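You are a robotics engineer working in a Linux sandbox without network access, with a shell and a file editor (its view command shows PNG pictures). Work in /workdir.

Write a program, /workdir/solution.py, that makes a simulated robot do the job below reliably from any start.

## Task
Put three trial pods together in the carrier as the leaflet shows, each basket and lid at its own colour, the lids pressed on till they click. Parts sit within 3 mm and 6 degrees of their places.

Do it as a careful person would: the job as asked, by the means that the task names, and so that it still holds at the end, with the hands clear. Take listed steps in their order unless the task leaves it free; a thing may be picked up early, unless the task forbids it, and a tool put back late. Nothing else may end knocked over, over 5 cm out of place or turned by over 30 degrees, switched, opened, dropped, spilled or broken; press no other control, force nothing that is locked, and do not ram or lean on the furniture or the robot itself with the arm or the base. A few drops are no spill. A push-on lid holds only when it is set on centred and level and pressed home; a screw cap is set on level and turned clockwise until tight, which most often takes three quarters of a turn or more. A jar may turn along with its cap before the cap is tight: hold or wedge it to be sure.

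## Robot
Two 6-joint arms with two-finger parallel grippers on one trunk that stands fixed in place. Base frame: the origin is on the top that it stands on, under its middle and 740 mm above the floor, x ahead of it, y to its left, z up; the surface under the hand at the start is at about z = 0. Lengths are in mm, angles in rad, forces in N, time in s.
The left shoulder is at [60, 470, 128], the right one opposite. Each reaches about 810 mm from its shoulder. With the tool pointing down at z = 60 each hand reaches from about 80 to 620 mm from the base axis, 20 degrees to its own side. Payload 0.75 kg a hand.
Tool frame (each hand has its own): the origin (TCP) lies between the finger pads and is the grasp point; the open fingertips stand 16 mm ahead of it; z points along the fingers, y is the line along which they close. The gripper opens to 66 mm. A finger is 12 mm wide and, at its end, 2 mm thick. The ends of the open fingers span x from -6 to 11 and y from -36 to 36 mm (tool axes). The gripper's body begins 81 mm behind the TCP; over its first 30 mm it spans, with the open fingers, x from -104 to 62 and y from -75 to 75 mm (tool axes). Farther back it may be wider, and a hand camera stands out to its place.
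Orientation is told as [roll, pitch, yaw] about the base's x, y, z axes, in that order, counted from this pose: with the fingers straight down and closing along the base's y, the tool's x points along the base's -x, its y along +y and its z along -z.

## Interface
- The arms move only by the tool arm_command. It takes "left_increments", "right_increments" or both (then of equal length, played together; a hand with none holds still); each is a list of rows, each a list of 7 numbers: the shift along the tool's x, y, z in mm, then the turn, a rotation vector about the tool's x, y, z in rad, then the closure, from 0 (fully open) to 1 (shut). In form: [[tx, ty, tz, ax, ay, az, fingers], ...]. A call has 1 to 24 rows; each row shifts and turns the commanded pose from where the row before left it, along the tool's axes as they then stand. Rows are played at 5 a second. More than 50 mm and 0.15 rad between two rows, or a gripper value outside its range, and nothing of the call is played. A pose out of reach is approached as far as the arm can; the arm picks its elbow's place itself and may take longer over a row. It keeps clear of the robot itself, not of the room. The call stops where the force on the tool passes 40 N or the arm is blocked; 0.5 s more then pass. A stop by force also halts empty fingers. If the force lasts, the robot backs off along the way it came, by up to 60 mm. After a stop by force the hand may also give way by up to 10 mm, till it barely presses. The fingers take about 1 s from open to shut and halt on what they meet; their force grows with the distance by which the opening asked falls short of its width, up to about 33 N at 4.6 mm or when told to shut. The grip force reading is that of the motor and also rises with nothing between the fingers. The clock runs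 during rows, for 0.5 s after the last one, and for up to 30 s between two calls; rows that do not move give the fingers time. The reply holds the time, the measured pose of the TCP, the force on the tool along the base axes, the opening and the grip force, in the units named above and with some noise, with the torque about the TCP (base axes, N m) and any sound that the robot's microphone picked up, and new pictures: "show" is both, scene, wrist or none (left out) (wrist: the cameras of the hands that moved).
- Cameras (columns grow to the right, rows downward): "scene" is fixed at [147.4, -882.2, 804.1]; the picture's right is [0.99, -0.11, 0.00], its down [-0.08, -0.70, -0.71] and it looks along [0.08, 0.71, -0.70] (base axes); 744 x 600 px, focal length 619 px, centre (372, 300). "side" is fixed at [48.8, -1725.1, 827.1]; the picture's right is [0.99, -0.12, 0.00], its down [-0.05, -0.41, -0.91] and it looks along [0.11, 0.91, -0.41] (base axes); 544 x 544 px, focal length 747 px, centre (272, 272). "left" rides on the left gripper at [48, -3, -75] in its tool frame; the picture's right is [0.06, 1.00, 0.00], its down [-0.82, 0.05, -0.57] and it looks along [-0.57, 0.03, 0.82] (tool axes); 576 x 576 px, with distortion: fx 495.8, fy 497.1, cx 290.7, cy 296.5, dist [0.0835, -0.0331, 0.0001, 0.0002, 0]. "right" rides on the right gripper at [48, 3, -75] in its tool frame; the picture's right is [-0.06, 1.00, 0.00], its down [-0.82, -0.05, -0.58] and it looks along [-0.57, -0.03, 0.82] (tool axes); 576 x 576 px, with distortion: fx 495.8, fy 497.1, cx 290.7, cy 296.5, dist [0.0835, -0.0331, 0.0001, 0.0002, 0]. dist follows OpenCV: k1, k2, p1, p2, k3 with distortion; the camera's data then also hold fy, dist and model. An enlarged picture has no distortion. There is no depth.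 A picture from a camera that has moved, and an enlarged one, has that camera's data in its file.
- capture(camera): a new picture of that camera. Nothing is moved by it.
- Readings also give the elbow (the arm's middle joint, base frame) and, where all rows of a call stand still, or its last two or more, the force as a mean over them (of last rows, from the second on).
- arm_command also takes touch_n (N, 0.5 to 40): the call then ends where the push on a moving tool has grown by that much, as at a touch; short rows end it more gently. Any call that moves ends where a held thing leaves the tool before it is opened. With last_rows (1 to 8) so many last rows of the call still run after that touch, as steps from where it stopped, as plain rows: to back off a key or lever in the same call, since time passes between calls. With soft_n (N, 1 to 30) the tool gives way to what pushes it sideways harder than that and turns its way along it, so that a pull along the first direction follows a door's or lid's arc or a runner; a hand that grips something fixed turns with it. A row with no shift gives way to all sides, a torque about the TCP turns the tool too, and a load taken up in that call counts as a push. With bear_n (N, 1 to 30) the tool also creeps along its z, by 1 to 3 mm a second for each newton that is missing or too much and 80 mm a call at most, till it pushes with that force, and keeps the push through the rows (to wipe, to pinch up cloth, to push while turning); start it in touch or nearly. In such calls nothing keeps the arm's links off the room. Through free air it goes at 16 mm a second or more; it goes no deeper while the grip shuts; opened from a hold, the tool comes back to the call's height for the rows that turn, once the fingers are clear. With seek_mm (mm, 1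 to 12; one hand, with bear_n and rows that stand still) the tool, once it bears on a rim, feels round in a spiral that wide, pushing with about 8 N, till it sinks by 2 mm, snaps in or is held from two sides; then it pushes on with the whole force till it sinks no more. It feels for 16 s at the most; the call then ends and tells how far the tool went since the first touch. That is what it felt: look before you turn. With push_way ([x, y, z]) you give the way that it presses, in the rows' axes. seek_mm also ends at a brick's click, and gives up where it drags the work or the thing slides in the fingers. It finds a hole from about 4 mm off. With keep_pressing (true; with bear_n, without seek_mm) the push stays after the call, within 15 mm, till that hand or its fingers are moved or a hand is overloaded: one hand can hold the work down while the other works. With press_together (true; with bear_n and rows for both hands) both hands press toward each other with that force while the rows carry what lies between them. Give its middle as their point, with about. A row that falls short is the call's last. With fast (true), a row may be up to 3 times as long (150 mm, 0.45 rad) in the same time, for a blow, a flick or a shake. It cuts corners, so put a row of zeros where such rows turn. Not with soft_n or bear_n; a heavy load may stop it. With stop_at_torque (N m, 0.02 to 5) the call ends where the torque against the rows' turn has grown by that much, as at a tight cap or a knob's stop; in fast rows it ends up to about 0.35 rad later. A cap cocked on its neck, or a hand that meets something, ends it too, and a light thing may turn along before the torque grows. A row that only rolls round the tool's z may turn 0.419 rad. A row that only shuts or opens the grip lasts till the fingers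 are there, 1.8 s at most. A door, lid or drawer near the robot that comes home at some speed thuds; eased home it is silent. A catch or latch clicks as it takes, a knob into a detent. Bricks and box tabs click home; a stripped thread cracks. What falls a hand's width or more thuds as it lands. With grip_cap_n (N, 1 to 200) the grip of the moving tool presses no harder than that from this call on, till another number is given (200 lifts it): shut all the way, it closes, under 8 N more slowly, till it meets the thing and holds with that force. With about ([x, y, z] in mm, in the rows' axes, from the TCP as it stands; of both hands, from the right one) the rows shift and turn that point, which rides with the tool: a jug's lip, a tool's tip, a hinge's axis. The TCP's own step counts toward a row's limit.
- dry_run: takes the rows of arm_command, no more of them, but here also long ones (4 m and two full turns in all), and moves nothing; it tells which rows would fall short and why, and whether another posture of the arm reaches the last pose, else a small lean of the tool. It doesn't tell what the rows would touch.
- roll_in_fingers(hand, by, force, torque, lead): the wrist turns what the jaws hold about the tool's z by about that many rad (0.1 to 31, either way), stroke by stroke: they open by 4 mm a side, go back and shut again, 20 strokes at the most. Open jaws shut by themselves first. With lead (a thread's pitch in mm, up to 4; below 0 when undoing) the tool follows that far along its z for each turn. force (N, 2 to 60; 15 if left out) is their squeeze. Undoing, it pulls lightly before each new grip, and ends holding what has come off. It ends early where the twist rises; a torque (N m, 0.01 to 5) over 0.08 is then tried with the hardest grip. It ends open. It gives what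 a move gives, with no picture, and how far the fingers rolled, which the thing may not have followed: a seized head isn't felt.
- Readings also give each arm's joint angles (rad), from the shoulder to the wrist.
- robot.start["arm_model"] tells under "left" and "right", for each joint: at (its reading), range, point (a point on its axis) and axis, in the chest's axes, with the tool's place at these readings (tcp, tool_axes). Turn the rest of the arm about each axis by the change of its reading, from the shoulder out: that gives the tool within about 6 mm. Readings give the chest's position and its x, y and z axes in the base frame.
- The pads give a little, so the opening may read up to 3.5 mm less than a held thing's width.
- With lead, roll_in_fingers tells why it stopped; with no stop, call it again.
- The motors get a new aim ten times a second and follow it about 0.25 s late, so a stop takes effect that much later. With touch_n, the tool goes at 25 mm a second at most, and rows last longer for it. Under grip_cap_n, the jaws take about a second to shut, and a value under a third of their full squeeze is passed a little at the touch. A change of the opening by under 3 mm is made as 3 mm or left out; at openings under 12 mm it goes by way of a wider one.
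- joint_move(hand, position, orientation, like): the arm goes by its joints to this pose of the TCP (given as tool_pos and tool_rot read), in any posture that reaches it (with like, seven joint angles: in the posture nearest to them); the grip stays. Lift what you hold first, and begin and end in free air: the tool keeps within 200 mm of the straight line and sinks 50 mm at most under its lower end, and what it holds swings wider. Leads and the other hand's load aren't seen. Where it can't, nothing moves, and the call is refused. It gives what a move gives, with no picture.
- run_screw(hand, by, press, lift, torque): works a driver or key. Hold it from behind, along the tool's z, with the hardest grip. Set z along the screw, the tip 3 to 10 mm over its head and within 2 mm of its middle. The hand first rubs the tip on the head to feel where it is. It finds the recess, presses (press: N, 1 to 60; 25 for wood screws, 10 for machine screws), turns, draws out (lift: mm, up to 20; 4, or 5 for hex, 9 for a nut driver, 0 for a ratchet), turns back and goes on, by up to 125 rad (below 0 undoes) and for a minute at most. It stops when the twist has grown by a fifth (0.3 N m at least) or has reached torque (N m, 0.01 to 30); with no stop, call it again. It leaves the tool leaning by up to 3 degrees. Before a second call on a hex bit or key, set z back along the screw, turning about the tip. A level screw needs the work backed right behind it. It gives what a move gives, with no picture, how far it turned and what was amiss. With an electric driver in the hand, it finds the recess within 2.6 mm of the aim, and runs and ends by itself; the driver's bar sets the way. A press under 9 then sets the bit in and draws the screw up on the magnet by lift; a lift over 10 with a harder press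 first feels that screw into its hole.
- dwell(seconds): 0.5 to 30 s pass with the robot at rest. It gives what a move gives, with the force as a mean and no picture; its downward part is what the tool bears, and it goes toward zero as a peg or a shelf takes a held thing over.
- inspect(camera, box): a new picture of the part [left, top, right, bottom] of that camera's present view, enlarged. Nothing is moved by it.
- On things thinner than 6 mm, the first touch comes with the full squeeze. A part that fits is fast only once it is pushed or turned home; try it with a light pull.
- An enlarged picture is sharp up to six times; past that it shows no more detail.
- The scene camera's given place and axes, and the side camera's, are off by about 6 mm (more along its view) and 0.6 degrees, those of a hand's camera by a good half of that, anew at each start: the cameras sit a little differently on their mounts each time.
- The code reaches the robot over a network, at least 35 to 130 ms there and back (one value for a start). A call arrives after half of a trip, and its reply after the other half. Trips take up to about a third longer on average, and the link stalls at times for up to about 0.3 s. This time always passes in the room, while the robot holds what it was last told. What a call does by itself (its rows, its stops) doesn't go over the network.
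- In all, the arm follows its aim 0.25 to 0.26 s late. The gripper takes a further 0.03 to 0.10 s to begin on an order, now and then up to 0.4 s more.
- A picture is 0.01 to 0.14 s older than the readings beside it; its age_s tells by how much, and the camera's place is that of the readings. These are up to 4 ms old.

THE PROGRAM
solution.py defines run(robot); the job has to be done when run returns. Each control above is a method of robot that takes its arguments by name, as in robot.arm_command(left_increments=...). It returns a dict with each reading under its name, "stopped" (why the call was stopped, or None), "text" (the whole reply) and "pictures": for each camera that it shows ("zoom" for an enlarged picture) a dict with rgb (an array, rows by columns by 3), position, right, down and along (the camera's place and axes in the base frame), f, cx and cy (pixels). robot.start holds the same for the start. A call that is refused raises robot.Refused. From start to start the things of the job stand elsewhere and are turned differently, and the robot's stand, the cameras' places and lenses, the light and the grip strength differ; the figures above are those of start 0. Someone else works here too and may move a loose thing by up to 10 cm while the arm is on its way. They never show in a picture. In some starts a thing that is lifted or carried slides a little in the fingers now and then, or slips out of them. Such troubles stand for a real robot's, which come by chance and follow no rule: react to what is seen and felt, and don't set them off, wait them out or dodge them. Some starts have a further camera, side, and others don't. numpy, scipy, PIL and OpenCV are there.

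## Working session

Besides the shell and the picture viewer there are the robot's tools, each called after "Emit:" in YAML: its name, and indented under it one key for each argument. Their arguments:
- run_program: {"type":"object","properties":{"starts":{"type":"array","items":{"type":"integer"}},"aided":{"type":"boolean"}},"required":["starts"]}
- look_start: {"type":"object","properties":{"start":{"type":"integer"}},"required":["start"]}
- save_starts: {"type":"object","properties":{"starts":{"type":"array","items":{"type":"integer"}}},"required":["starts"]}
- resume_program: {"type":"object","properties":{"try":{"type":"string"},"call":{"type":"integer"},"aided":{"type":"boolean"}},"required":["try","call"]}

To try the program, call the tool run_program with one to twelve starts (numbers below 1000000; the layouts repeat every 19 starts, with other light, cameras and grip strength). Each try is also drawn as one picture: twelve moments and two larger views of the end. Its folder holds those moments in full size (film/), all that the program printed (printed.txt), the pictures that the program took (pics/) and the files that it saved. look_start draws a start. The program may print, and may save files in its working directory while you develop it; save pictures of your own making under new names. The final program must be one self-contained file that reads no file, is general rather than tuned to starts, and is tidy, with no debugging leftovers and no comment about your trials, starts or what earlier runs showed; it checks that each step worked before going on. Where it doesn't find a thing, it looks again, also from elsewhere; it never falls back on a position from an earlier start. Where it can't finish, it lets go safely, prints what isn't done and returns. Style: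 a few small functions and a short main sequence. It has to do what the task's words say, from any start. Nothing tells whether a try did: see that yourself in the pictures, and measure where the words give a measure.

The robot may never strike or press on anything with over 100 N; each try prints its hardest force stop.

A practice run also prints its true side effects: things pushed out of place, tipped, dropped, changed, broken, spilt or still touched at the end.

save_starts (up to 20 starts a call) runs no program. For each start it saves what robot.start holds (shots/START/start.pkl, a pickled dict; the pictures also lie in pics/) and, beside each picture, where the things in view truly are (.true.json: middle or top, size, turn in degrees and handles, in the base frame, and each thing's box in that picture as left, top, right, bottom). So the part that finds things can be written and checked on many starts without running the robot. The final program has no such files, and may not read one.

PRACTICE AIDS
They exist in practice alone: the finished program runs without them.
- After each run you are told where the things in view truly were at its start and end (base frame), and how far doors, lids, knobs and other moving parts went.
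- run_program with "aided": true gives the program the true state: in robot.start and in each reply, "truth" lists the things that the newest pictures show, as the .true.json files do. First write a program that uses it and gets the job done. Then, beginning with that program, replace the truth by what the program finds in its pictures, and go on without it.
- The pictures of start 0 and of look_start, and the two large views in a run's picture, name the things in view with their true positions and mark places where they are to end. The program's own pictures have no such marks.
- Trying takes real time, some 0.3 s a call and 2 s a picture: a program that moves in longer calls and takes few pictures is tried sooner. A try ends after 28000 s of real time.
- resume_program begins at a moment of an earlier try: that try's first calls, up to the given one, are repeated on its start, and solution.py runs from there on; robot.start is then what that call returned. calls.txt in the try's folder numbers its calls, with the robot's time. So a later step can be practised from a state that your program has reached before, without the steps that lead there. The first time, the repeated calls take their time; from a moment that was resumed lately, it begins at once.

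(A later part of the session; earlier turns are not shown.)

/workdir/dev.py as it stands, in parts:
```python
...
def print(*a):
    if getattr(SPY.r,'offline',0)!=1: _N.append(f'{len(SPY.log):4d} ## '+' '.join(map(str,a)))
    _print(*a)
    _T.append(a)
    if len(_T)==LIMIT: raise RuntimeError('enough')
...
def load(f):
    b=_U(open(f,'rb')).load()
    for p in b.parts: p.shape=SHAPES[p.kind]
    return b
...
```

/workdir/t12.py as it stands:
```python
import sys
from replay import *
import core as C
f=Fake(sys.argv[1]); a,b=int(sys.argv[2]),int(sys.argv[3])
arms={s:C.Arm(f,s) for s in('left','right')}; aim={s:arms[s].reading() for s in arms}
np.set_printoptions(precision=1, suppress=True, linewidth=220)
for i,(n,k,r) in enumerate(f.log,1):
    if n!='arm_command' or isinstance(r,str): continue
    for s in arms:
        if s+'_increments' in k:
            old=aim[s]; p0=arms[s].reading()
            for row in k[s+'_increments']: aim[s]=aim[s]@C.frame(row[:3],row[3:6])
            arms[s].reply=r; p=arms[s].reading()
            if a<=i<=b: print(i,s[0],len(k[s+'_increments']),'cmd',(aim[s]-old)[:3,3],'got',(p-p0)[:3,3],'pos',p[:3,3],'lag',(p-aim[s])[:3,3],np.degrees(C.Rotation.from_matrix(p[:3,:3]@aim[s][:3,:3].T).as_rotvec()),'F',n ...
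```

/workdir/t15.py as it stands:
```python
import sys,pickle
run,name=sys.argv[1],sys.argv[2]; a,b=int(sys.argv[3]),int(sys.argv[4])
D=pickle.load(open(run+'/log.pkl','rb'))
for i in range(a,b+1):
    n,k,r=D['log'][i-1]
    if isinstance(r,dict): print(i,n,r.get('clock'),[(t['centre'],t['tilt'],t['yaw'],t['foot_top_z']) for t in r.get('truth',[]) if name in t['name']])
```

Emit:
run_program:
  starts: [201,202,203,204,205,206,207,208,209,210,211,212]
  aided: true

```text
start 201: the program ran to its end; ended at 678 s after 469 calls; force stops 0; side effects: none; picture: runs/021_start201/film.png
truly, at the start (base frame, mm): empty pod cup middle [402.0, 316.0, 22.0], turned -119.0 degrees; teal filter basket middle [521.0, -269.0, 21.0], turned -70.0 degrees; empty pod cup middle [506.0, 126.0, 22.0], turned -68.0 degrees; brown filter basket middle [449.0, -336.0, 21.0], turned 91.0 degrees; empty pod cup middle [512.0, -122.0, 22.0], turned -59.0 degrees; blue filter basket middle [343.0, -472.0, 21.0], turned 122.0 degrees; teal pod lid middle [197.0, -257.0, 8.0], turned 106.0 degrees; brown pod lid middle [219.0, -68.0, 8.0], turned 113.0 degrees; blue pod lid middle [217.0, -171.0, 8.0], turned -94.0 degrees; pod leaflet middle [671.0, -80.0, 133.0], turned -92.0 degrees
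truly, at the end (base frame, mm): empty pod cup middle [410.0, -11.0, 36.0], turned -150.0 degrees; teal filter basket middle [410.0, -11.0, 47.0], turned -44.0 degrees; empty pod cup middle [410.0, -100.0, 36.0], turned -90.0 degrees; brown filter basket middle [410.0, -100.0, 47.0], turned 118.0 degrees; empty pod cup middle [410.0, -190.0, 36.0], turned -62.0 degrees; blue filter basket middle [411.0, -189.0, 47.0], turned 174.0 degrees; teal pod lid middle [410.0, -11.0, 62.0], turned 102.0 degrees; brown pod lid middle [410.0, -100.0, 62.0], turned 91.0 degrees; blue pod lid middle [410.0, -190.0, 62.0], turned -120.0 degrees
All three pods are together.

start 202: the program ran to its end; ended at 701 s after 492 calls; force stops 0; side effects: none; picture: runs/021_start202/film.png
truly, at the start (base frame, mm): empty pod cup middle [275.0, 133.0, 22.0], turned -78.0 degrees; teal filter basket middle [451.0, -286.0, 21.0], turned -9.0 degrees; empty pod cup middle [545.0, 97.0, 22.0], turned -33.0 degrees; brown filter basket middle [406.0, -380.0, 21.0], turned 124.0 degrees; empty pod cup middle [392.0, 275.0, 22.0], turned 3.0 degrees; blue filter basket middle [294.0, -308.0, 21.0], turned 6.0 degrees; teal pod lid middle [221.0, -101.0, 8.0], turned 113.0 degrees; brown pod lid middle [167.0, 5.0, 8.0], turned 161.0 degrees; blue pod lid middle [260.0, 14.0, 8.0], turned -11.0 degrees; pod leaflet middle [625.0, -211.0, 133.0], turned -80.0 degrees
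truly, at the end (base frame, mm): empty pod cup middle [410.0, -190.0, 36.0], turned -115.0 degrees; teal filter basket middle [410.0, -10.0, 47.0], turned 14.0 degrees; empty pod cup middle [410.0, -100.0, 36.0], turned -56.0 degrees; brown filter basket middle [411.0, -99.0, 47.0], turned 152.0 degrees; empty pod cup middle [410.0, -10.0, 36.0], turned -21.0 degrees; blue filter basket middle [410.0, -191.0, 47.0], turned -6.0 degrees; teal pod lid middle [410.0, -10.0, 62.0], turned 98.0 degrees; brown pod lid middle [410.0, -100.0, 62.0], turned 128.0 degrees; blue pod lid middle [410.0, -190.0, 62.0], turned -41.0 degrees; pod leaflet middle [625.0, -211.0, 133.0], turned -80.0 degrees
the blue basket is not where it was; trying again
All three pods are together.

start 203: the program ran to its end; ended at 675 s after 459 calls; force stops 0; side effects: none; picture: runs/021_start203/film.png
truly, at the start (base frame, mm): empty pod cup middle [195.0, 169.0, 22.0], turned -120.0 degrees; teal filter basket middle [380.0, -327.0, 21.0], turned -123.0 degrees; empty pod cup middle [347.0, 362.0, 22.0], turned -125.0 degrees; brown filter basket middle [366.0, -464.0, 21.0], turned 82.0 degrees; empty pod cup middle [335.0, 176.0, 22.0], turned -76.0 degrees; blue filter basket middle [198.0, -309.0, 21.0], turned -104.0 degrees; teal pod lid middle [144.0, -206.0, 8.0], turned 87.0 degrees; brown pod lid middle [166.0, 67.0, 8.0], turned -161.0 degrees; blue pod lid middle [132.0, -81.0, 8.0], turned 88.0 degrees; pod leaflet middle [512.0, 2.0, 133.0], turned -91.0 degrees
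truly, at the end (base frame, mm): empty pod cup middle [310.0, -140.0, 36.0], turned -146.0 degrees; teal filter basket middle [309.0, 41.0, 47.0], turned -83.0 degrees; empty pod cup middle [310.0, 40.0, 36.0], turned -166.0 degrees; brown filter basket middle [310.0, -50.0, 47.0], turned 139.0 degrees; empty pod cup middle [310.0, -51.0, 36.0], turned -91.0 degrees; blue filter basket middle [310.0, -141.0, 47.0], turned -102.0 degrees; teal pod lid middle [310.0, 40.0, 62.0], turned 79.0 degrees; brown pod lid middle [310.0, -51.0, 62.0], turned 180.0 degrees; blue pod lid middle [310.0, -140.0, 62.0], turned 62.0 degrees
All three pods are together.

start 204: the program ran to its end; ended at 651 s after 476 calls; force stops 0; side effects: none; picture: runs/021_start204/film.png
truly, at the start (base frame, mm): empty pod cup middle [519.0, -142.0, 22.0], turned -162.0 degrees; teal filter basket middle [498.0, -304.0, 21.0], turned -76.0 degrees; empty pod cup middle [491.0, 8.0, 22.0], turned 132.0 degrees; brown filter basket middle [375.0, -360.0, 21.0], turned 21.0 degrees; empty pod cup middle [411.0, 168.0, 22.0], turned 148.0 degrees; blue filter basket middle [257.0, -278.0, 21.0], turned -91.0 degrees; teal pod lid middle [178.0, -187.0, 8.0], turned -72.0 degrees; brown pod lid middle [239.0, -13.0, 8.0], turned -49.0 degrees; blue pod lid middle [265.0, -102.0, 8.0], turned 102.0 degrees; pod leaflet middle [666.0, -68.0, 133.0], turned -89.0 degrees
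truly, at the end (base frame, mm): empty pod cup middle [410.0, -190.0, 36.0], turned -160.0 degrees; teal filter basket middle [410.0, -9.0, 47.0], turned -44.0 degrees; empty pod cup middle [410.0, -101.0, 36.0], turned 150.0 degrees; brown filter basket middle [410.0, -101.0, 47.0], turned 30.0 degrees; empty pod cup middle [410.0, -10.0, 36.0], turned 136.0 degrees; blue filter basket middle [410.0, -190.0, 47.0], turned -99.0 degrees; teal pod lid middle [410.0, -10.0, 62.0], turned -87.0 degrees; brown pod lid middle [410.0, -101.0, 62.0], turned -70.0 degrees; blue pod lid middle [410.0, -190.0, 62.0], turned 79.0 degrees
the brown basket is not where it was; trying again
All three pods are together.

start 205: the program ran to its end; ended at 668 s after 460 calls; force stops 0; side effects: none; picture: runs/021_start205/film.png
truly, at the start (base frame, mm): empty pod cup middle [239.0, 18.0, 22.0], turned 11.0 degrees; teal filter basket middle [385.0, -301.0, 21.0], turned 84.0 degrees; empty pod cup middle [289.0, 161.0, 22.0], turned -139.0 degrees; brown filter basket middle [290.0, -390.0, 21.0], turned 16.0 degrees; empty pod cup middle [509.0, 187.0, 22.0], turned -21.0 degrees; blue filter basket middle [305.0, -289.0, 21.0], turned -101.0 degrees; teal pod lid middle [198.0, -228.0, 8.0], turned 139.0 degrees; brown pod lid middle [175.0, 143.0, 8.0], turned 109.0 degrees; blue pod lid middle [139.0, 47.0, 8.0], turned -106.0 degrees; pod leaflet middle [597.0, -82.0, 133.0], turned -93.0 degrees
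truly, at the end (base frame, mm): empty pod cup middle [360.0, -140.0, 36.0], turned -6.0 degrees; teal filter basket middle [360.0, 41.0, 47.0], turned 109.0 degrees; empty pod cup middle [360.0, -50.0, 36.0], turned -141.0 degrees; brown filter basket middle [360.0, -49.0, 47.0], turned 46.0 degrees; empty pod cup middle [360.0, 40.0, 36.0], turned -42.0 degrees; blue filter basket middle [360.0, -140.0, 47.0], turned -89.0 degrees; teal pod lid middle [360.0, 40.0, 62.0], turned 139.0 degrees; brown pod lid middle [360.0, -50.0, 62.0], turned 83.0 degrees; blue pod lid middle [360.0, -140.0, 62.0], turned -143.0 degrees
All three pods are together.

start 206: the program ran to its end; ended at 719 s after 484 calls; force stops 0; side effects: none; picture: runs/021_start206/film.png
truly, at the start (base frame, mm): empty pod cup middle [115.0, 52.0, 22.0], turned 43.0 degrees; teal filter basket middle [503.0, -218.0, 21.0], turned 157.0 degrees; empty pod cup middle [447.0, 232.0, 22.0], turned -41.0 degrees; brown filter basket middle [452.0, -291.0, 21.0], turned 177.0 degrees; empty pod cup middle [353.0, 243.0, 22.0], turned 137.0 degrees; blue filter basket middle [322.0, -188.0, 21.0], turned 68.0 degrees; teal pod lid middle [303.0, -281.0, 8.0], turned 163.0 degrees; brown pod lid middle [272.0, -34.0, 8.0], turned -97.0 degrees; blue pod lid middle [164.0, -70.0, 8.0], turned 58.0 degrees; pod leaflet middle [672.0, -65.0, 133.0], turned -89.0 degrees
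truly, at the end (base frame, mm): empty pod cup middle [410.0, -90.0, 36.0], turned 1.0 degrees; teal filter basket middle [409.0, 91.0, 47.0], turned -176.0 degrees; empty pod cup middle [410.0, 1.0, 36.0], turned -60.0 degrees; brown filter basket middle [410.0, 0.0, 47.0], turned 163.0 degrees; empty pod cup middle [410.0, 90.0, 36.0], turned 125.0 degrees; blue filter basket middle [410.0, -91.0, 47.0], turned 59.0 degrees; teal pod lid middle [410.0, 90.0, 62.0], turned 164.0 degrees; brown pod lid middle [410.0, 1.0, 62.0], turned -105.0 degrees; blue pod lid middle [410.0, -90.0, 62.0], turned 26.0 degrees
the brown basket is not where it was; trying again
All three pods are together.

start 207: the program ran to its end; ended at 635 s after 453 calls; force stops 0; side effects: none; picture: runs/021_start207/film.png
truly, at the start (base frame, mm): empty pod cup middle [232.0, 175.0, 22.0], turned 178.0 degrees; teal filter basket middle [471.0, -341.0, 21.0], turned -115.0 degrees; empty pod cup middle [167.0, 294.0, 22.0], turned -42.0 degrees; brown filter basket middle [348.0, -384.0, 21.0], turned -156.0 degrees; empty pod cup middle [368.0, 146.0, 22.0], turned -119.0 degrees; blue filter basket middle [325.0, -299.0, 21.0], turned 30.0 degrees; teal pod lid middle [105.0, -184.0, 8.0], turned 58.0 degrees; brown pod lid middle [166.0, -38.0, 8.0], turned 171.0 degrees; blue pod lid middle [205.0, -135.0, 8.0], turned 42.0 degrees; pod leaflet middle [556.0, -54.0, 133.0], turned -95.0 degrees
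truly, at the end (base frame, mm): empty pod cup middle [310.0, -50.0, 36.0], turned 175.0 degrees; teal filter basket middle [311.0, 39.0, 47.0], turned -70.0 degrees; empty pod cup middle [310.0, 40.0, 36.0], turned -40.0 degrees; brown filter basket middle [309.0, -50.0, 47.0], turned -116.0 degrees; empty pod cup middle [310.0, -140.0, 36.0], turned -142.0 degrees; blue filter basket middle [311.0, -140.0, 47.0], turned 45.0 degrees; teal pod lid middle [310.0, 40.0, 62.0], turned 45.0 degrees; brown pod lid middle [310.0, -50.0, 62.0], turned 155.0 degrees; blue pod lid middle [310.0, -140.0, 62.0], turned 98.0 degrees
All three pods are together.

start 208: the program ran to its end; ended at 650 s after 453 calls; force stops 0; side effects: none; picture: runs/021_start208/film.png
truly, at the start (base frame, mm): empty pod cup middle [362.0, -88.0, 22.0], turned -15.0 degrees; teal filter basket middle [358.0, -253.0, 21.0], turned -127.0 degrees; empty pod cup middle [391.0, 214.0, 22.0], turned -3.0 degrees; brown filter basket middle [416.0, -355.0, 21.0], turned -171.0 degrees; empty pod cup middle [351.0, 107.0, 22.0], turned -135.0 degrees; blue filter basket middle [130.0, -342.0, 21.0], turned -89.0 degrees; teal pod lid middle [80.0, -235.0, 8.0], turned -57.0 degrees; brown pod lid middle [113.0, 33.0, 8.0], turned 159.0 degrees; blue pod lid middle [78.0, -140.0, 8.0], turned 146.0 degrees; pod leaflet middle [512.0, -89.0, 133.0], turned -90.0 degrees
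truly, at the end (base frame, mm): empty pod cup middle [260.0, -190.0, 36.0], turned -48.0 degrees; teal filter basket middle [260.0, -10.0, 47.0], turned -148.0 degrees; empty pod cup middle [260.0, -10.0, 36.0], turned -30.0 degrees; brown filter basket middle [260.0, -99.0, 47.0], turned -121.0 degrees; empty pod cup middle [260.0, -100.0, 36.0], turned -154.0 degrees; blue filter basket middle [260.0, -191.0, 47.0], turned -97.0 degrees; teal pod lid middle [260.0, -10.0, 62.0], turned -74.0 degrees; brown pod lid middle [260.0, -100.0, 62.0], turned 138.0 degrees; blue pod lid middle [260.0, -190.0, 62.0], turned 110.0 degrees
All three pods are together.

start 209: the program ran to its end; ended at 703 s after 511 calls; force stops 0; side effects: none; picture: runs/021_start209/film.png
truly, at the start (base frame, mm): empty pod cup middle [249.0, 83.0, 22.0], turned -6.0 degrees; teal filter basket middle [420.0, -407.0, 21.0], turned 126.0 degrees; empty pod cup middle [337.0, 173.0, 22.0], turned -41.0 degrees; brown filter basket middle [392.0, -541.0, 21.0], turned -172.0 degrees; empty pod cup middle [515.0, 258.0, 22.0], turned 177.0 degrees; blue filter basket middle [294.0, -342.0, 21.0], turned 45.0 degrees; teal pod lid middle [129.0, -118.0, 8.0], turned 9.0 degrees; brown pod lid middle [245.0, -17.0, 8.0], turned 9.0 degrees; blue pod lid middle [227.0, -101.0, 8.0], turned 156.0 degrees; pod leaflet middle [619.0, -116.0, 133.0], turned -76.0 degrees
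truly, at the end (base frame, mm): empty pod cup middle [410.0, -190.0, 36.0], turned -31.0 degrees; teal filter basket middle [411.0, -9.0, 47.0], turned 176.0 degrees; empty pod cup middle [410.0, -100.0, 36.0], turned -58.0 degrees; brown filter basket middle [410.0, -99.0, 47.0], turned -117.0 degrees; empty pod cup middle [410.0, -9.0, 36.0], turned 151.0 degrees; blue filter basket middle [410.0, -189.0, 47.0], turned 59.0 degrees; teal pod lid middle [410.0, -9.0, 62.0], turned -17.0 degrees; brown pod lid middle [410.0, -100.0, 62.0], turned -11.0 degrees; blue pod lid middle [410.0, -190.0, 62.0], turned 130.0 degrees
All three pods are together.

start 210: the program ran to its end; ended at 674 s after 479 calls; force stops 0; side effects: none; picture: runs/021_start210/film.png
truly, at the start (base frame, mm): empty pod cup middle [239.0, 222.0, 22.0], turned 174.0 degrees; teal filter basket middle [411.0, -319.0, 21.0], turned 152.0 degrees; empty pod cup middle [376.0, 228.0, 22.0], turned 161.0 degrees; brown filter basket middle [304.0, -319.0, 21.0], turned 20.0 degrees; empty pod cup middle [410.0, 105.0, 22.0], turned -154.0 degrees; blue filter basket middle [158.0, -338.0, 21.0], turned -88.0 degrees; teal pod lid middle [117.0, -221.0, 8.0], turned 126.0 degrees; brown pod lid middle [131.0, 97.0, 8.0], turned 35.0 degrees; blue pod lid middle [112.0, -67.0, 8.0], turned 55.0 degrees; pod leaflet middle [568.0, -55.0, 133.0], turned -89.0 degrees
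truly, at the end (base frame, mm): empty pod cup middle [310.0, -100.0, 36.0], turned 160.0 degrees; teal filter basket middle [309.0, -9.0, 47.0], turned -167.0 degrees; empty pod cup middle [310.0, -10.0, 36.0], turned 138.0 degrees; brown filter basket middle [309.0, -100.0, 47.0], turned 39.0 degrees; empty pod cup middle [310.0, -190.0, 36.0], turned -172.0 degrees; blue filter basket middle [310.0, -189.0, 47.0], turned -94.0 degrees; teal pod lid middle [310.0, -10.0, 62.0], turned 111.0 degrees; brown pod lid middle [310.0, -100.0, 62.0], turned 8.0 degrees; blue pod lid middle [310.0, -190.0, 62.0], turned 19.0 degrees
All three pods are together.

start 211: the program ran to its end; ended at 666 s after 459 calls; force stops 0; side effects: none; picture: runs/021_start211/film.png
truly, at the start (base frame, mm): empty pod cup middle [381.0, 102.0, 22.0], turned -149.0 degrees; teal filter basket middle [481.0, -219.0, 21.0], turned 138.0 degrees; empty pod cup middle [432.0, 225.0, 22.0], turned 52.0 degrees; brown filter basket middle [433.0, -324.0, 21.0], turned -77.0 degrees; empty pod cup middle [208.0, 131.0, 22.0], turned -81.0 degrees; blue filter basket middle [292.0, -351.0, 21.0], turned 56.0 degrees; teal pod lid middle [161.0, -119.0, 8.0], turned -20.0 degrees; brown pod lid middle [247.0, 36.0, 8.0], turned 10.0 degrees; blue pod lid middle [263.0, -54.0, 8.0], turned -18.0 degrees; pod leaflet middle [661.0, -180.0, 133.0], turned -90.0 degrees
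truly, at the end (base frame, mm): empty pod cup middle [410.0, -190.0, 36.0], turned -173.0 degrees; teal filter basket middle [411.0, -10.0, 47.0], turned -171.0 degrees; empty pod cup middle [411.0, -10.0, 36.0], turned 29.0 degrees; brown filter basket middle [410.0, -100.0, 47.0], turned -59.0 degrees; empty pod cup middle [410.0, -100.0, 36.0], turned -114.0 degrees; blue filter basket middle [410.0, -189.0, 47.0], turned 49.0 degrees; teal pod lid middle [411.0, -10.0, 62.0], turned -43.0 degrees; brown pod lid middle [410.0, -100.0, 62.0], turned -12.0 degrees; blue pod lid middle [410.0, -190.0, 62.0], turned -37.0 degrees
the blue basket is not where it was; trying again
All three pods are together.

start 212: the program ran to its end; ended at 678 s after 479 calls; force stops 0; side effects: none; picture: runs/021_start212/film.png
truly, at the start (base frame, mm): empty pod cup middle [249.0, 214.0, 22.0], turned 68.0 degrees; teal filter basket middle [384.0, -334.0, 21.0], turned -3.0 degrees; empty pod cup middle [445.0, 361.0, 22.0], turned -35.0 degrees; brown filter basket middle [340.0, -430.0, 21.0], turned 39.0 degrees; empty pod cup middle [380.0, 142.0, 22.0], turned -96.0 degrees; blue filter basket middle [275.0, -251.0, 21.0], turned 136.0 degrees; teal pod lid middle [119.0, -201.0, 8.0], turned -27.0 degrees; brown pod lid middle [109.0, 64.0, 8.0], turned 23.0 degrees; blue pod lid middle [130.0, -42.0, 8.0], turned -85.0 degrees; pod leaflet middle [561.0, -103.0, 133.0], turned -95.0 degrees
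truly, at the end (base frame, mm): empty pod cup middle [310.0, -50.0, 36.0], turned 58.0 degrees; teal filter basket middle [311.0, 40.0, 47.0], turned 38.0 degrees; empty pod cup middle [310.0, 40.0, 36.0], turned -82.0 degrees; brown filter basket middle [311.0, -51.0, 47.0], turned 91.0 degrees; empty pod cup middle [310.0, -140.0, 36.0], turned -120.0 degrees; blue filter basket middle [309.0, -141.0, 47.0], turned 145.0 degrees; teal pod lid middle [310.0, 40.0, 62.0], turned -41.0 degrees; brown pod lid middle [310.0, -50.0, 62.0], turned -1.0 degrees; blue pod lid middle [310.0, -140.0, 62.0], turned -116.0 degrees
All three pods are together.
```

```bash
cd /workdir; python scan.py runs/021_start* 2>&1 | cut -c1-170 | head -90
```

```text
runs/021_start201 469
     cup #1   67   held [ 0.2 -0.6  1.2] [-3.3  0.3  0. ] 0.82 46.2
     340 tilt empty pod cup [409.0, -191.0, 38.0] 6
     340 tilt blue filter basket [408.0, -191.0, 49.0] 6
runs/021_start202 492
      199 ## the blue basket is not where it was; trying again
     basket #3  235   held [-0.   0.  -6.7] [-0.1  0.4  0. ] 1.0 45.1
runs/021_start203 459
runs/021_start204 476
      220 ## the brown basket is not where it was; trying again
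runs/021_start205 460
     cup #1  114   held [-2.3  0.8  0.6] [ 4.8 -1.8  0. ] 0.82 45.8
     113 tilt empty pod cup [362.0, -47.0, 124.0] 6
runs/021_start206 484
     cup #1   68   held [1.5 0.1 5.9] [ 0.4  0.8 -0. ] 0.91 44.5
      224 ## the brown basket is not where it was; trying again
      265    approach 14 left 0.6 [-0.1 -0.1  0. ] push 0.5 2
     basket #1  299   held [-0.6  0.2 -1.1] [-0.3  0.7  0. ] 0.57 45.6
     basket #2  305   held [-0. -0. -0.] [-0.  0.  0.] 0.56 45.6
     475 tilt teal filter basket [409.0, 87.0, 49.0] 7
     475 tilt empty pod cup [409.0, 89.0, 38.0] 7
     475 tilt teal pod lid [408.0, 86.0, 64.0] 7
runs/021_start207 453
runs/021_start208 453
runs/021_start209 511
     cup #1   68   held [ 1.1 -0.  -2.7] [2.8 2.9 0. ] 0.82 46.5
     lid #3  463   held [ 0.3  0.  -0.1] [-0.   1.2 -0. ] 0.92 54.8
     351 tilt empty pod cup [409.0, -191.0, 38.0] 6
     351 tilt blue filter basket [407.0, -191.0, 48.0] 6
runs/021_start210 479
runs/021_start211 459
      194 ## the blue basket is not where it was; trying again
runs/021_start212 479
     81 tilt empty pod cup [310.0, -139.0, 39.0] 6
cup off pct [0.7 1.  1.6]
basket off pct [0.9 1.5 2.1]
lid off pct [0.5 1.4 2.6]
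snap at (array([17, 23]), array([19, 17]))
```

```bash
cd /workdir && awk '$1>=199 && $1<=255' runs/021_start202/notes.txt | cut -c1-170; python t12.py runs/021_start202 218 236 | cut -c1-200; python t15.py runs/021_start202 'blue filter' 218 236
```

```text
 199   look blue basket 30 False
 199 ## the blue basket is not where it was; trying again
 202   search right [ 225.2 -357.3] [('blue basket', ([ 290., -250.,   41.]))]
 204 plan blue basket [ 290. -250.   41.] -> [ 414.9 -197.1   68. ] right lean 0.0 turns [0. 0.] cost 0.0 dry 2
 207   look blue basket 70 (([ 289.9, -250. ,   41. ]), (41.6), ([0.5, 0.9]), (1.0))
 209   look blue basket 30 (([ 289.7, -250. ,   41. ]), (41.2), ([0.4, 0.7]), (1.0))
 213    approach 4 left -0.7 [-0.1  0.5  0. ] push 1.9 3.1
 214   grip 46.0
 217   held [0.3 0.2 1. ] [-0.1  0.5 -0. ] 1.0 45.1
 222    approach 5 left -0.9 [ 0.8 -1.   0. ] push 1.5 2.4
 223   held [-0.  0.  0.] [-0. -0. -0.] 0.99 45.1
 227    approach 4 left -0.8 [-0.6 -0.1  0. ] push 1.9 2
 231    approach 4 left 4.6 [-0.1  0.2  0. ] push 9.1 2
 235   held [-0.   0.  -6.7] [-0.1  0.4  0. ] 1.0 45.1
 241    approach 6 left -1.0 [-1.2  0.6  0. ] push 0.0 2
 242   held [-0.  0.  0.] [ 0. -0. -0.] 0.99 45.1
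 248    approach 6 left -1.1 [ 0.6 -0.2  0. ] push 2.0 2
 253    approach 5 left -1.6 [-0.5  0.5  0. ] push 6.4 2
218 r 5 cmd [ -0.9  -0.5 -22.2] got [  1.5   1.1 -17. ] pos [ 414.8 -186.9  137.6] lag [0.9 1.4 4.8] [ 0.6 -0.9  0.6] F [1.  0.3 1.9] 45.1  
219 r 5 cmd [ -2.1  -1.3 -12.9] got [ -3.1  -1.3 -13.9] pos [ 411.7 -188.2  123.7] lag [-0.1  1.4  3.8] [ 0.6 -0.6  0.5] F [1.1 0.7 1.5] 45.1  
220 r 4 cmd [ 0.2 -0.3 -5.3] got [ 0.  -0.1 -3.8] pos [ 411.7 -188.3  119.9] lag [-0.3  1.7  5.3] [ 0.8 -0.6  0.5] F [-0.2  0.5  1.7] 45.1  
221 r 4 cmd [ 0.2 -0.3 -3.2] got [ 1.2 -0.7 -3.1] pos [ 412.9 -189.   116.8] lag [0.7 1.2 5.4] [ 1.1 -0.6  0.3] F [0.6 1.  2.4] 45.1  
222 r 4 cmd [-0.6  0.2 -2.7] got [ 0.  -0.6 -3.6] pos [ 412.9 -189.6  113.2] lag [1.3 0.4 4.5] [ 0.7 -0.5  0.1] F [ 0.  -1.1  1.5] 45.1  
224 r 4 cmd [-0.6  0.7  0. ] got [ 0.4  0.4 -0.8] pos [ 413.3 -189.2  112.4] lag [2.2 0.1 3.7] [ 0.6 -0.6 -0. ] F [1.2 0.5 1.2] 45.1  
225 r 4 cmd [-0.9  0.4  0. ] got [-0.5  0.1 -0.3] pos [ 412.8 -189.1  112.1] lag [ 2.6 -0.2  3.4] [ 0.5 -0.5 -0. ] F [ 0.1 -1.3  1.4] 45.1  
226 r 4 cmd [-0.5  0.3 -3. ] got [-1.1  0.3 -1.9] pos [ 411.7 -188.8  110.2] lag [ 2.  -0.2  4.5] [ 0.3 -0.4  0. ] F [1.9 0.7 1.4] 45.1  
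227 r 4 cmd [ 0.3  0.1 -2.1] got [-0.2  0.1 -2.9] pos [ 411.5 -188.7  107.3] lag [ 1.5 -0.2  3.7] [ 0.2 -0.5  0. ] F [1.5 1.7 1.9] 45.1  
228 r 5 cmd [  0.3  -0.  -17.7] got [ -0.8   1.4 -15.8] pos [ 410.7 -187.3   91.5] lag [0.5 1.2 5.6] [ 0.7 -0.5  0.1] F [0.5 0.  1.9] 45.1  
229 r 4 cmd [ 0.9 -1.1 -9.1] got [ 1.1 -1.2 -8.8] pos [ 411.8 -188.5   82.7] lag [0.7 1.  5.9] [ 0.9 -0.7  0.2] F [0.6 0.4 1.2] 45.1  
230 r 4 cmd [ 0.2 -0.1 -4.2] got [ 0.1  0.  -2.6] pos [ 411.9 -188.5   80.1] lag [0.6 1.2 7.5] [ 0.9 -0.8  0.3] F [-2.3 -1.5  4.4] 45.1  
231 r 4 cmd [ 0.1 -0.1 -3. ] got [ 0.1  0.1 -0.5] pos [ 412.  -188.4   79.6] lag [ 0.6  1.4 10. ] [ 0.9 -0.7  0.5] F [-5.5 -2.4  9.1] 45.1  
232 r 5 cmd [ 0.6  0.7 45.9] got [-2.  -1.6 26. ] pos [ 410.  -190.   105.6] lag [-2.  -0.9 -9.9] [-0.6  1.   0.5] F [ 0.4  1.3 -2.6] 45.1  
233 r 4 cmd [ 1.7  1.4 20.1] got [ 2.7  2.  20.2] pos [ 412.7 -188.   125.8] lag [-1.  -0.3 -9.8] [-0.5  1.   0.2] F [ 1.   0.5 -3.3] 45.1  
234 r 4 cmd [-0.8 -0.5 22.3] got [-0.9 -0.7 22.2] pos [ 411.8 -188.7  148. ] lag [-1.  -0.5 -9.9] [-0.4  1.   0.3] F [ 0.7 -0.5 -3.2] 45.1  
236 r 5 cmd [  0.4   0.1 -14.9] got [ 1.9  1.4 -8.4] pos [ 413.7 -187.3  139.6] lag [ 0.4  0.8 -3.3] [-0.1  0.4  0.2] F [4.5 3.9 1.3] 45.1  
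218 arm_command 312.3 [([413.0, -188.0, 111.0], 2, -7.0, [89.0, 132.0])]
219 arm_command 313.9 [([410.0, -189.0, 97.0], 1, -8.0, [76.0, 118.0])]
220 arm_command 315.3 [([410.0, -189.0, 93.0], 1, -8.0, [72.0, 114.0])]
221 arm_command 316.8 [([411.0, -190.0, 90.0], 1, -8.0, [69.0, 111.0])]
222 arm_command 318.2 [([411.0, -191.0, 86.0], 0, -8.0, [66.0, 107.0])]
223 capture None [([411.0, -191.0, 86.0], 0, -8.0, [66.0, 107.0])]
224 arm_command 319.8 [([412.0, -190.0, 86.0], 1, -8.0, [65.0, 106.0])]
225 arm_command 321.2 [([411.0, -190.0, 85.0], 1, -8.0, [64.0, 106.0])]
226 arm_command 322.6 [([410.0, -190.0, 83.0], 0, -7.0, [63.0, 104.0])]
227 arm_command 324.0 [([410.0, -190.0, 80.0], 1, -7.0, [60.0, 101.0])]
228 arm_command 325.6 [([408.0, -188.0, 58.0], 1, -6.0, [37.0, 79.0])]
229 arm_command 327.0 [([410.0, -190.0, 49.0], 0, -6.0, [29.0, 70.0])]
230 arm_command 328.4 [([410.0, -190.0, 46.0], 0, -6.0, [26.0, 67.0])]
231 arm_command 329.8 [([410.0, -190.0, 46.0], 0, -6.0, [26.0, 67.0])]
232 arm_command 331.4 [([407.0, -192.0, 72.0], 2, -6.0, [51.0, 94.0])]
233 arm_command 332.9 [([411.0, -189.0, 92.0], 1, -7.0, [71.0, 113.0])]
234 arm_command 334.3 [([410.0, -190.0, 114.0], 0, -7.0, [94.0, 135.0])]
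235 capture None [([410.0, -190.0, 114.0], 0, -7.0, [94.0, 135.0])]
236 arm_command 336.1 [([412.0, -188.0, 106.0], 1, -7.0, [85.0, 127.0])]
```

```bash
cd /workdir && awk '$1>=310 && $1<=350' runs/021_start201/notes.txt | cut -c1-170; python t12.py runs/021_start201 330 346 | cut -c1-200;  python t15.py runs/021_start201 'blue' 334 346
```

```text
 311 plan blue lid [ 212.  -169.6   16. ] -> [ 405.  -189.1   71.5] right lean 0.0 turns [0. 0.] cost 0.0 dry 2
 315   look blue lid 70 (([ 211.9, -169.5,   16. ]), (15.9), ([-0.2,  0.1]), (0.97))
 317   look blue lid 30 (([ 211.9, -169.7,   16. ]), (16.0), ([-0.1,  0.1]), (0.99))
 321    approach 4 left 0.4 [0.3 0.6 0. ] push 2.2 2.2
 322   grip 54.8
 326   held [ 0.1 -0.2  0.7] [0.2 0.2 0. ] 0.91 54.8
 331    approach 5 left 0.2 [-0.3  0.6  0. ] push 2.2 2
 332   held [-0.6  0.   0.4] [-0.1 -0.7  0. ] 0.8 54.8
 335    approach 3 left 0.3 [ 0.3 -0.6  0. ] push 1.5 2.2
 339    approach 4 left 0.7 [0.5 0.7 0. ] push 10.5 7.6
 344   look blue lid 70 (([ 405.7, -188.7,   71.5]), (71.8), ([-0.2,  0.3]), (0.95))
 344   off [0.6 0.4 0. ]
 350    approach 5 left 0.5 [-0.8 -0.4  0. ] push 2.3 2.1
330 r 4 cmd [-0.2  0.7 -2.7] got [-0.9  1.4 -2. ] pos [ 412.2 -184.3   96. ] lag [ 1.7 -0.1  5.3] [ 0.6 -0.3 -0.2] F [-0.4  0.4  1.2] 54.8  
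331 r 4 cmd [ 0.5 -0.3 -0.7] got [ 0.3  0.2 -0.5] pos [ 412.5 -184.1   95.5] lag [1.6 0.3 5.5] [ 0.6 -0.4 -0.3] F [-0.2 -0.3  2.2] 54.8  
333 r 4 cmd [ 0.5 -0.2 -8.7] got [ 0.4  0.4 -9. ] pos [ 412.9 -183.7   86.5] lag [1.5 0.9 5.2] [ 0.5 -0.4 -0. ] F [ 1.3 -1.   1.2] 54.8  
334 r 4 cmd [ 0.3 -0.4 -3.7] got [ 0.4  0.  -3.5] pos [ 413.3 -183.7   83. ] lag [1.6 1.4 5.4] [ 0.5 -0.6  0.2] F [1.1 1.2 2.2] 54.8  
335 r 4 cmd [-0.  -0.4 -3. ] got [ 0.3 -1.2 -3. ] pos [ 413.6 -184.9   80. ] lag [1.9 0.6 5.4] [ 0.5 -0.3  0.1] F [0.9 1.2 1.5] 54.8  
336 r 4 cmd [-0.2  0.4 -4.3] got [ 0.5  0.6 -3. ] pos [ 414.1 -184.3   77. ] lag [2.6 0.8 6.7] [ 0.5 -0.2 -0. ] F [0.6 1.1 4.4] 54.8  
337 r 4 cmd [-0.6 -0.  -3. ] got [ 0.   0.4 -2.8] pos [ 414.1 -183.9   74.2] lag [3.2 1.2 6.8] [ 0.6 -0.5 -0.1] F [3.2 1.4 7.6] 55.0  
338 r 4 cmd [-0.6 -0.3 -1.9] got [-0.1  0.1 -0.3] pos [ 414.  -183.8   73.9] lag [3.7 1.6 8.5] [ 0.8 -0.8 -0.2] F [1.  1.2 9.6] 54.8  
339 r 4 cmd [-0.5 -0.3 -1.6] got [-0.2  0.2 -0.9] pos [ 413.8 -183.6   73. ] lag [4.  2.1 9.2] [ 1.  -1.1 -0.2] F [ 2.5  1.9 10.5] 54.8  
340 r 4 cmd [ 0.3  0.3 15.7] got [-3.6 -3.   3.8] pos [ 410.2 -186.6   76.8] lag [ 0.1 -1.2 -2.8] [-0.1  0.3 -0.1] F [-2.2 -1.7 -1.5] 54.8  
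341 r 3 cmd [0. 0. 0.] got [0.  0.  0.2] pos [ 410.2 -186.6   77. ] lag [ 0.1 -1.2 -2.6] [-0.1  0.3 -0.1] F [ 1.4  0.6 -0.4] 65.8  
342 r 5 cmd [-0.2 -0.1 35. ] got [-1.8 -1.1 27.8] pos [ 408.4 -187.7  104.8] lag [-1.5 -2.2 -9.8] [-0.8  1.  -0.2] F [ 0.1  0.4 -2.3] 65.8  
343 r 5 cmd [ 4.1  2.4 40.8] got [ 5.2  3.5 40.8] pos [ 413.6 -184.2  145.6] lag [-0.3 -1.1 -9.7] [-0.8  1.1  0. ] F [-0.2  0.9 -2.3] 65.8  
345 r 3 cmd [0. 0. 0.] got [ 1.3 -0.1  2.9] pos [ 414.9 -184.3  148.5] lag [ 1.  -1.2 -6.8] [-0.5  0.9  0.1] F [ 0.9  0.9 -1.4] 22.9  
346 r 6 cmd [ -0.2   0.1 -32.5] got [  2.7   1.5 -20.5] pos [ 417.6 -182.8  128. ] lag [3.9 0.2 5.2] [ 0.5 -0.2 -0.1] F [ 0.1 -0.4  1.8] 22.9  
334 arm_command 467.0 [([410.0, -191.0, 47.0], 0, 161.0, [27.0, 68.0]), ([411.0, -190.0, 72.0], 0, -117.0, [64.0, 80.0])]
335 arm_command 468.4 [([410.0, -191.0, 47.0], 0, 161.0, [27.0, 68.0]), ([411.0, -190.0, 69.0], 0, -118.0, [61.0, 77.0])]
336 arm_command 469.8 [([410.0, -191.0, 47.0], 0, 161.0, [26.0, 67.0]), ([411.0, -190.0, 66.0], 1, -118.0, [57.0, 74.0])]
337 arm_command 471.2 [([411.0, -190.0, 47.0], 1, 169.0, [26.0, 68.0]), ([411.0, -190.0, 63.0], 1, -118.0, [55.0, 72.0])]
338 arm_command 472.6 [([411.0, -189.0, 47.0], 1, 169.0, [26.0, 68.0]), ([411.0, -190.0, 63.0], 1, -118.0, [55.0, 71.0])]
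339 arm_command 474.0 [([411.0, -189.0, 47.0], 0, 169.0, [26.0, 67.0]), ([411.0, -190.0, 63.0], 0, -118.0, [55.0, 71.0])]
340 arm_command 475.5 [([408.0, -191.0, 49.0], 6, 169.0, [25.0, 72.0]), ([407.0, -193.0, 67.0], 0, -118.0, [59.0, 75.0])]
341 arm_command 477.3 [([410.0, -189.0, 47.0], 0, 172.0, [27.0, 68.0]), ([411.0, -190.0, 63.0], 0, -118.0, [56.0, 71.0])]
342 arm_command 478.9 [([410.0, -189.0, 47.0], 0, 172.0, [27.0, 68.0]), ([411.0, -190.0, 63.0], 0, -118.0, [56.0, 71.0])]
343 arm_command 480.5 [([410.0, -189.0, 47.0], 0, 172.0, [27.0, 68.0]), ([411.0, -190.0, 63.0], 0, -118.0, [56.0, 71.0])]
344 capture None [([410.0, -189.0, 47.0], 0, 172.0, [27.0, 68.0]), ([411.0, -190.0, 63.0], 0, -118.0, [56.0, 71.0])]
345 arm_command 484.4 [([410.0, -189.0, 47.0], 0, 172.0, [27.0, 68.0]), ([411.0, -190.0, 63.0], 0, -118.0, [56.0, 71.0])]
346 arm_command 486.2 [([410.0, -189.0, 47.0], 0, 172.0, [27.0, 68.0]), ([411.0, -190.0, 63.0], 0, -118.0, [56.0, 71.0])]
```

```bash
cd /workdir && cat > slides.py <<'E'
"""truth-based displacement of the held part relative to the tool, per call"""
import sys,pickle,numpy as np
from scipy.spatial.transform import Rotation as R
np.set_printoptions(precision=1, suppress=True, linewidth=220)
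D0=np.diag([-1,1,-1.])
for run in sys.argv[1:]:
    L=pickle.load(open(run+'/log.pkl','rb'))['log']; prev=None; out=[]
    for i,(n,k,r) in enumerate(L,1):
        if n!='arm_command' or not isinstance(r,dict): continue
        s='left' if 'left_increments' in k else 'right'
        if k[s+'_increments'][-1][6]!=1 or r[s+'_gripper_width']<36: prev=None; continue
        p=np.array(r[s+'_tool_pos']); M=R.from_euler('xyz',r[s+'_tool_rot']).as_matrix()@D0
        c=[(np.linalg.norm(t['centre']-(p+M[:,2]*12)+np.array([0,0,t['size'][2]/2-4])),t) for t in r.get('truth',[])]
        if prev: c=[x for x in c if x[1]['name']==prev[0]]
        if not c: continue
        d,t=min(c,key=lambda x:x[0])
        if d>35: continue
        q=M.T@(t['centre']-p); F=np.linalg.norm(r[s+'_ft_force'])
        if prev and np.linalg.norm(q-prev[1])>3.2: out.append(f"{i} {t['name']} d {q-prev[1]} tilt {prev[2]}->{t['tilt']} z {t['foot_top_z']} moved {np.linalg.norm(p-prev[3]):.0f} F {F:.0f}")
        prev=(t['name'],q,t['tilt'],p)
    print(run); [print('   ',o) for o in out]
E
python slides.py runs/01[789]_start* runs/021_start* | grep -v 'moved [12][0-9][0-9]' | cut -c1-150
```

```text
runs/017_start0
    117 empty pod cup d [ 0.1 -3.1  1.1] tilt 0->1 z [87.0, 133.0] moved 88 F 3
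    434 teal pod lid d [-1.6  2.9  1.1] tilt 0->2 z [90.0, 108.0] moved 92 F 3
runs/017_start1
    402 blue filter basket d [-4.7 -1.1 35.6] tilt 0->0 z [27.0, 68.0] moved 36 F 4
    407 blue filter basket d [ 8.8 -0.8 -8.2] tilt 0->0 z [27.0, 68.0] moved 8 F 2
    408 blue filter basket d [-1.   0.2 -5.7] tilt 0->0 z [27.0, 68.0] moved 6 F 3
    412 blue filter basket d [-1.4 -1.5 -8.9] tilt 0->0 z [27.0, 68.0] moved 9 F 2
    414 blue filter basket d [-1.   0.1 -3.4] tilt 0->0 z [27.0, 68.0] moved 4 F 2
runs/017_start2
    66 empty pod cup d [-0.2  3.7 -0.4] tilt 0->1 z [79.0, 125.0] moved 80 F 3
    210 blue filter basket d [-0.9  4.  -0.5] tilt 0->2 z [94.0, 136.0] moved 95 F 3
runs/018_start3
runs/018_start4
    109 empty pod cup d [ 1.5  3.  -0.4] tilt 1->1 z [95.0, 141.0] moved 95 F 2
runs/018_start5
    117 empty pod cup d [-0.7  3.5 -0.4] tilt 0->1 z [87.0, 133.0] moved 88 F 3
runs/018_start6
runs/018_start7
runs/018_start8
    105 empty pod cup d [-0.4  3.5 -1. ] tilt 1->2 z [89.0, 136.0] moved 90 F 3
runs/019_start10
runs/019_start11
runs/019_start12
runs/019_start13
    436 teal pod lid d [0.5 3.4 0.1] tilt 0->1 z [94.0, 111.0] moved 95 F 3
runs/019_start14
runs/019_start15
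runs/019_start16
    438 teal pod lid d [-4.   3.  -0.2] tilt 0->2 z [95.0, 112.0] moved 92 F 4
runs/019_start17
runs/019_start18
runs/019_start3
    416 teal pod lid d [ 1.1  3.3 -0.8] tilt 0->1 z [92.0, 109.0] moved 93 F 3
runs/019_start9
runs/021_start201
runs/021_start202
    228 blue filter basket d [0.8 0.9 6.2] tilt 1->1 z [37.0, 79.0] moved 16 F 2
runs/021_start203
runs/021_start204
runs/021_start205
runs/021_start206
    439 teal pod lid d [-3.8  3.1 -0.6] tilt 0->1 z [97.0, 115.0] moved 95 F 3
runs/021_start207
runs/021_start208
runs/021_start209
    64 empty pod cup d [-0.8  2.2  2.6] tilt 0->5 z [76.0, 126.0] moved 81 F 3
runs/021_start210
    86 empty pod cup d [-2.8 -1.2  2. ] tilt 3->5 z [14.0, 63.0] moved 4 F 8
runs/021_start211
    64 empty pod cup d [-0.8  3.6 -0.1] tilt 0->1 z [79.0, 125.0] moved 80 F 3
    111 empty pod cup d [-1.5  3.8  0.2] tilt 0->1 z [81.0, 127.0] moved 82 F 3
    210 blue filter basket d [-0.4  3.6 -0.4] tilt 0->1 z [95.0, 137.0] moved 96 F 2
    421 teal pod lid d [-0.7  4.5 -0.2] tilt 0->1 z [89.0, 106.0] moved 90 F 3
runs/021_start212
    434 teal pod lid d [-0.4  4.5 -0.2] tilt 0->1 z [94.0, 111.0] moved 94 F 4
```

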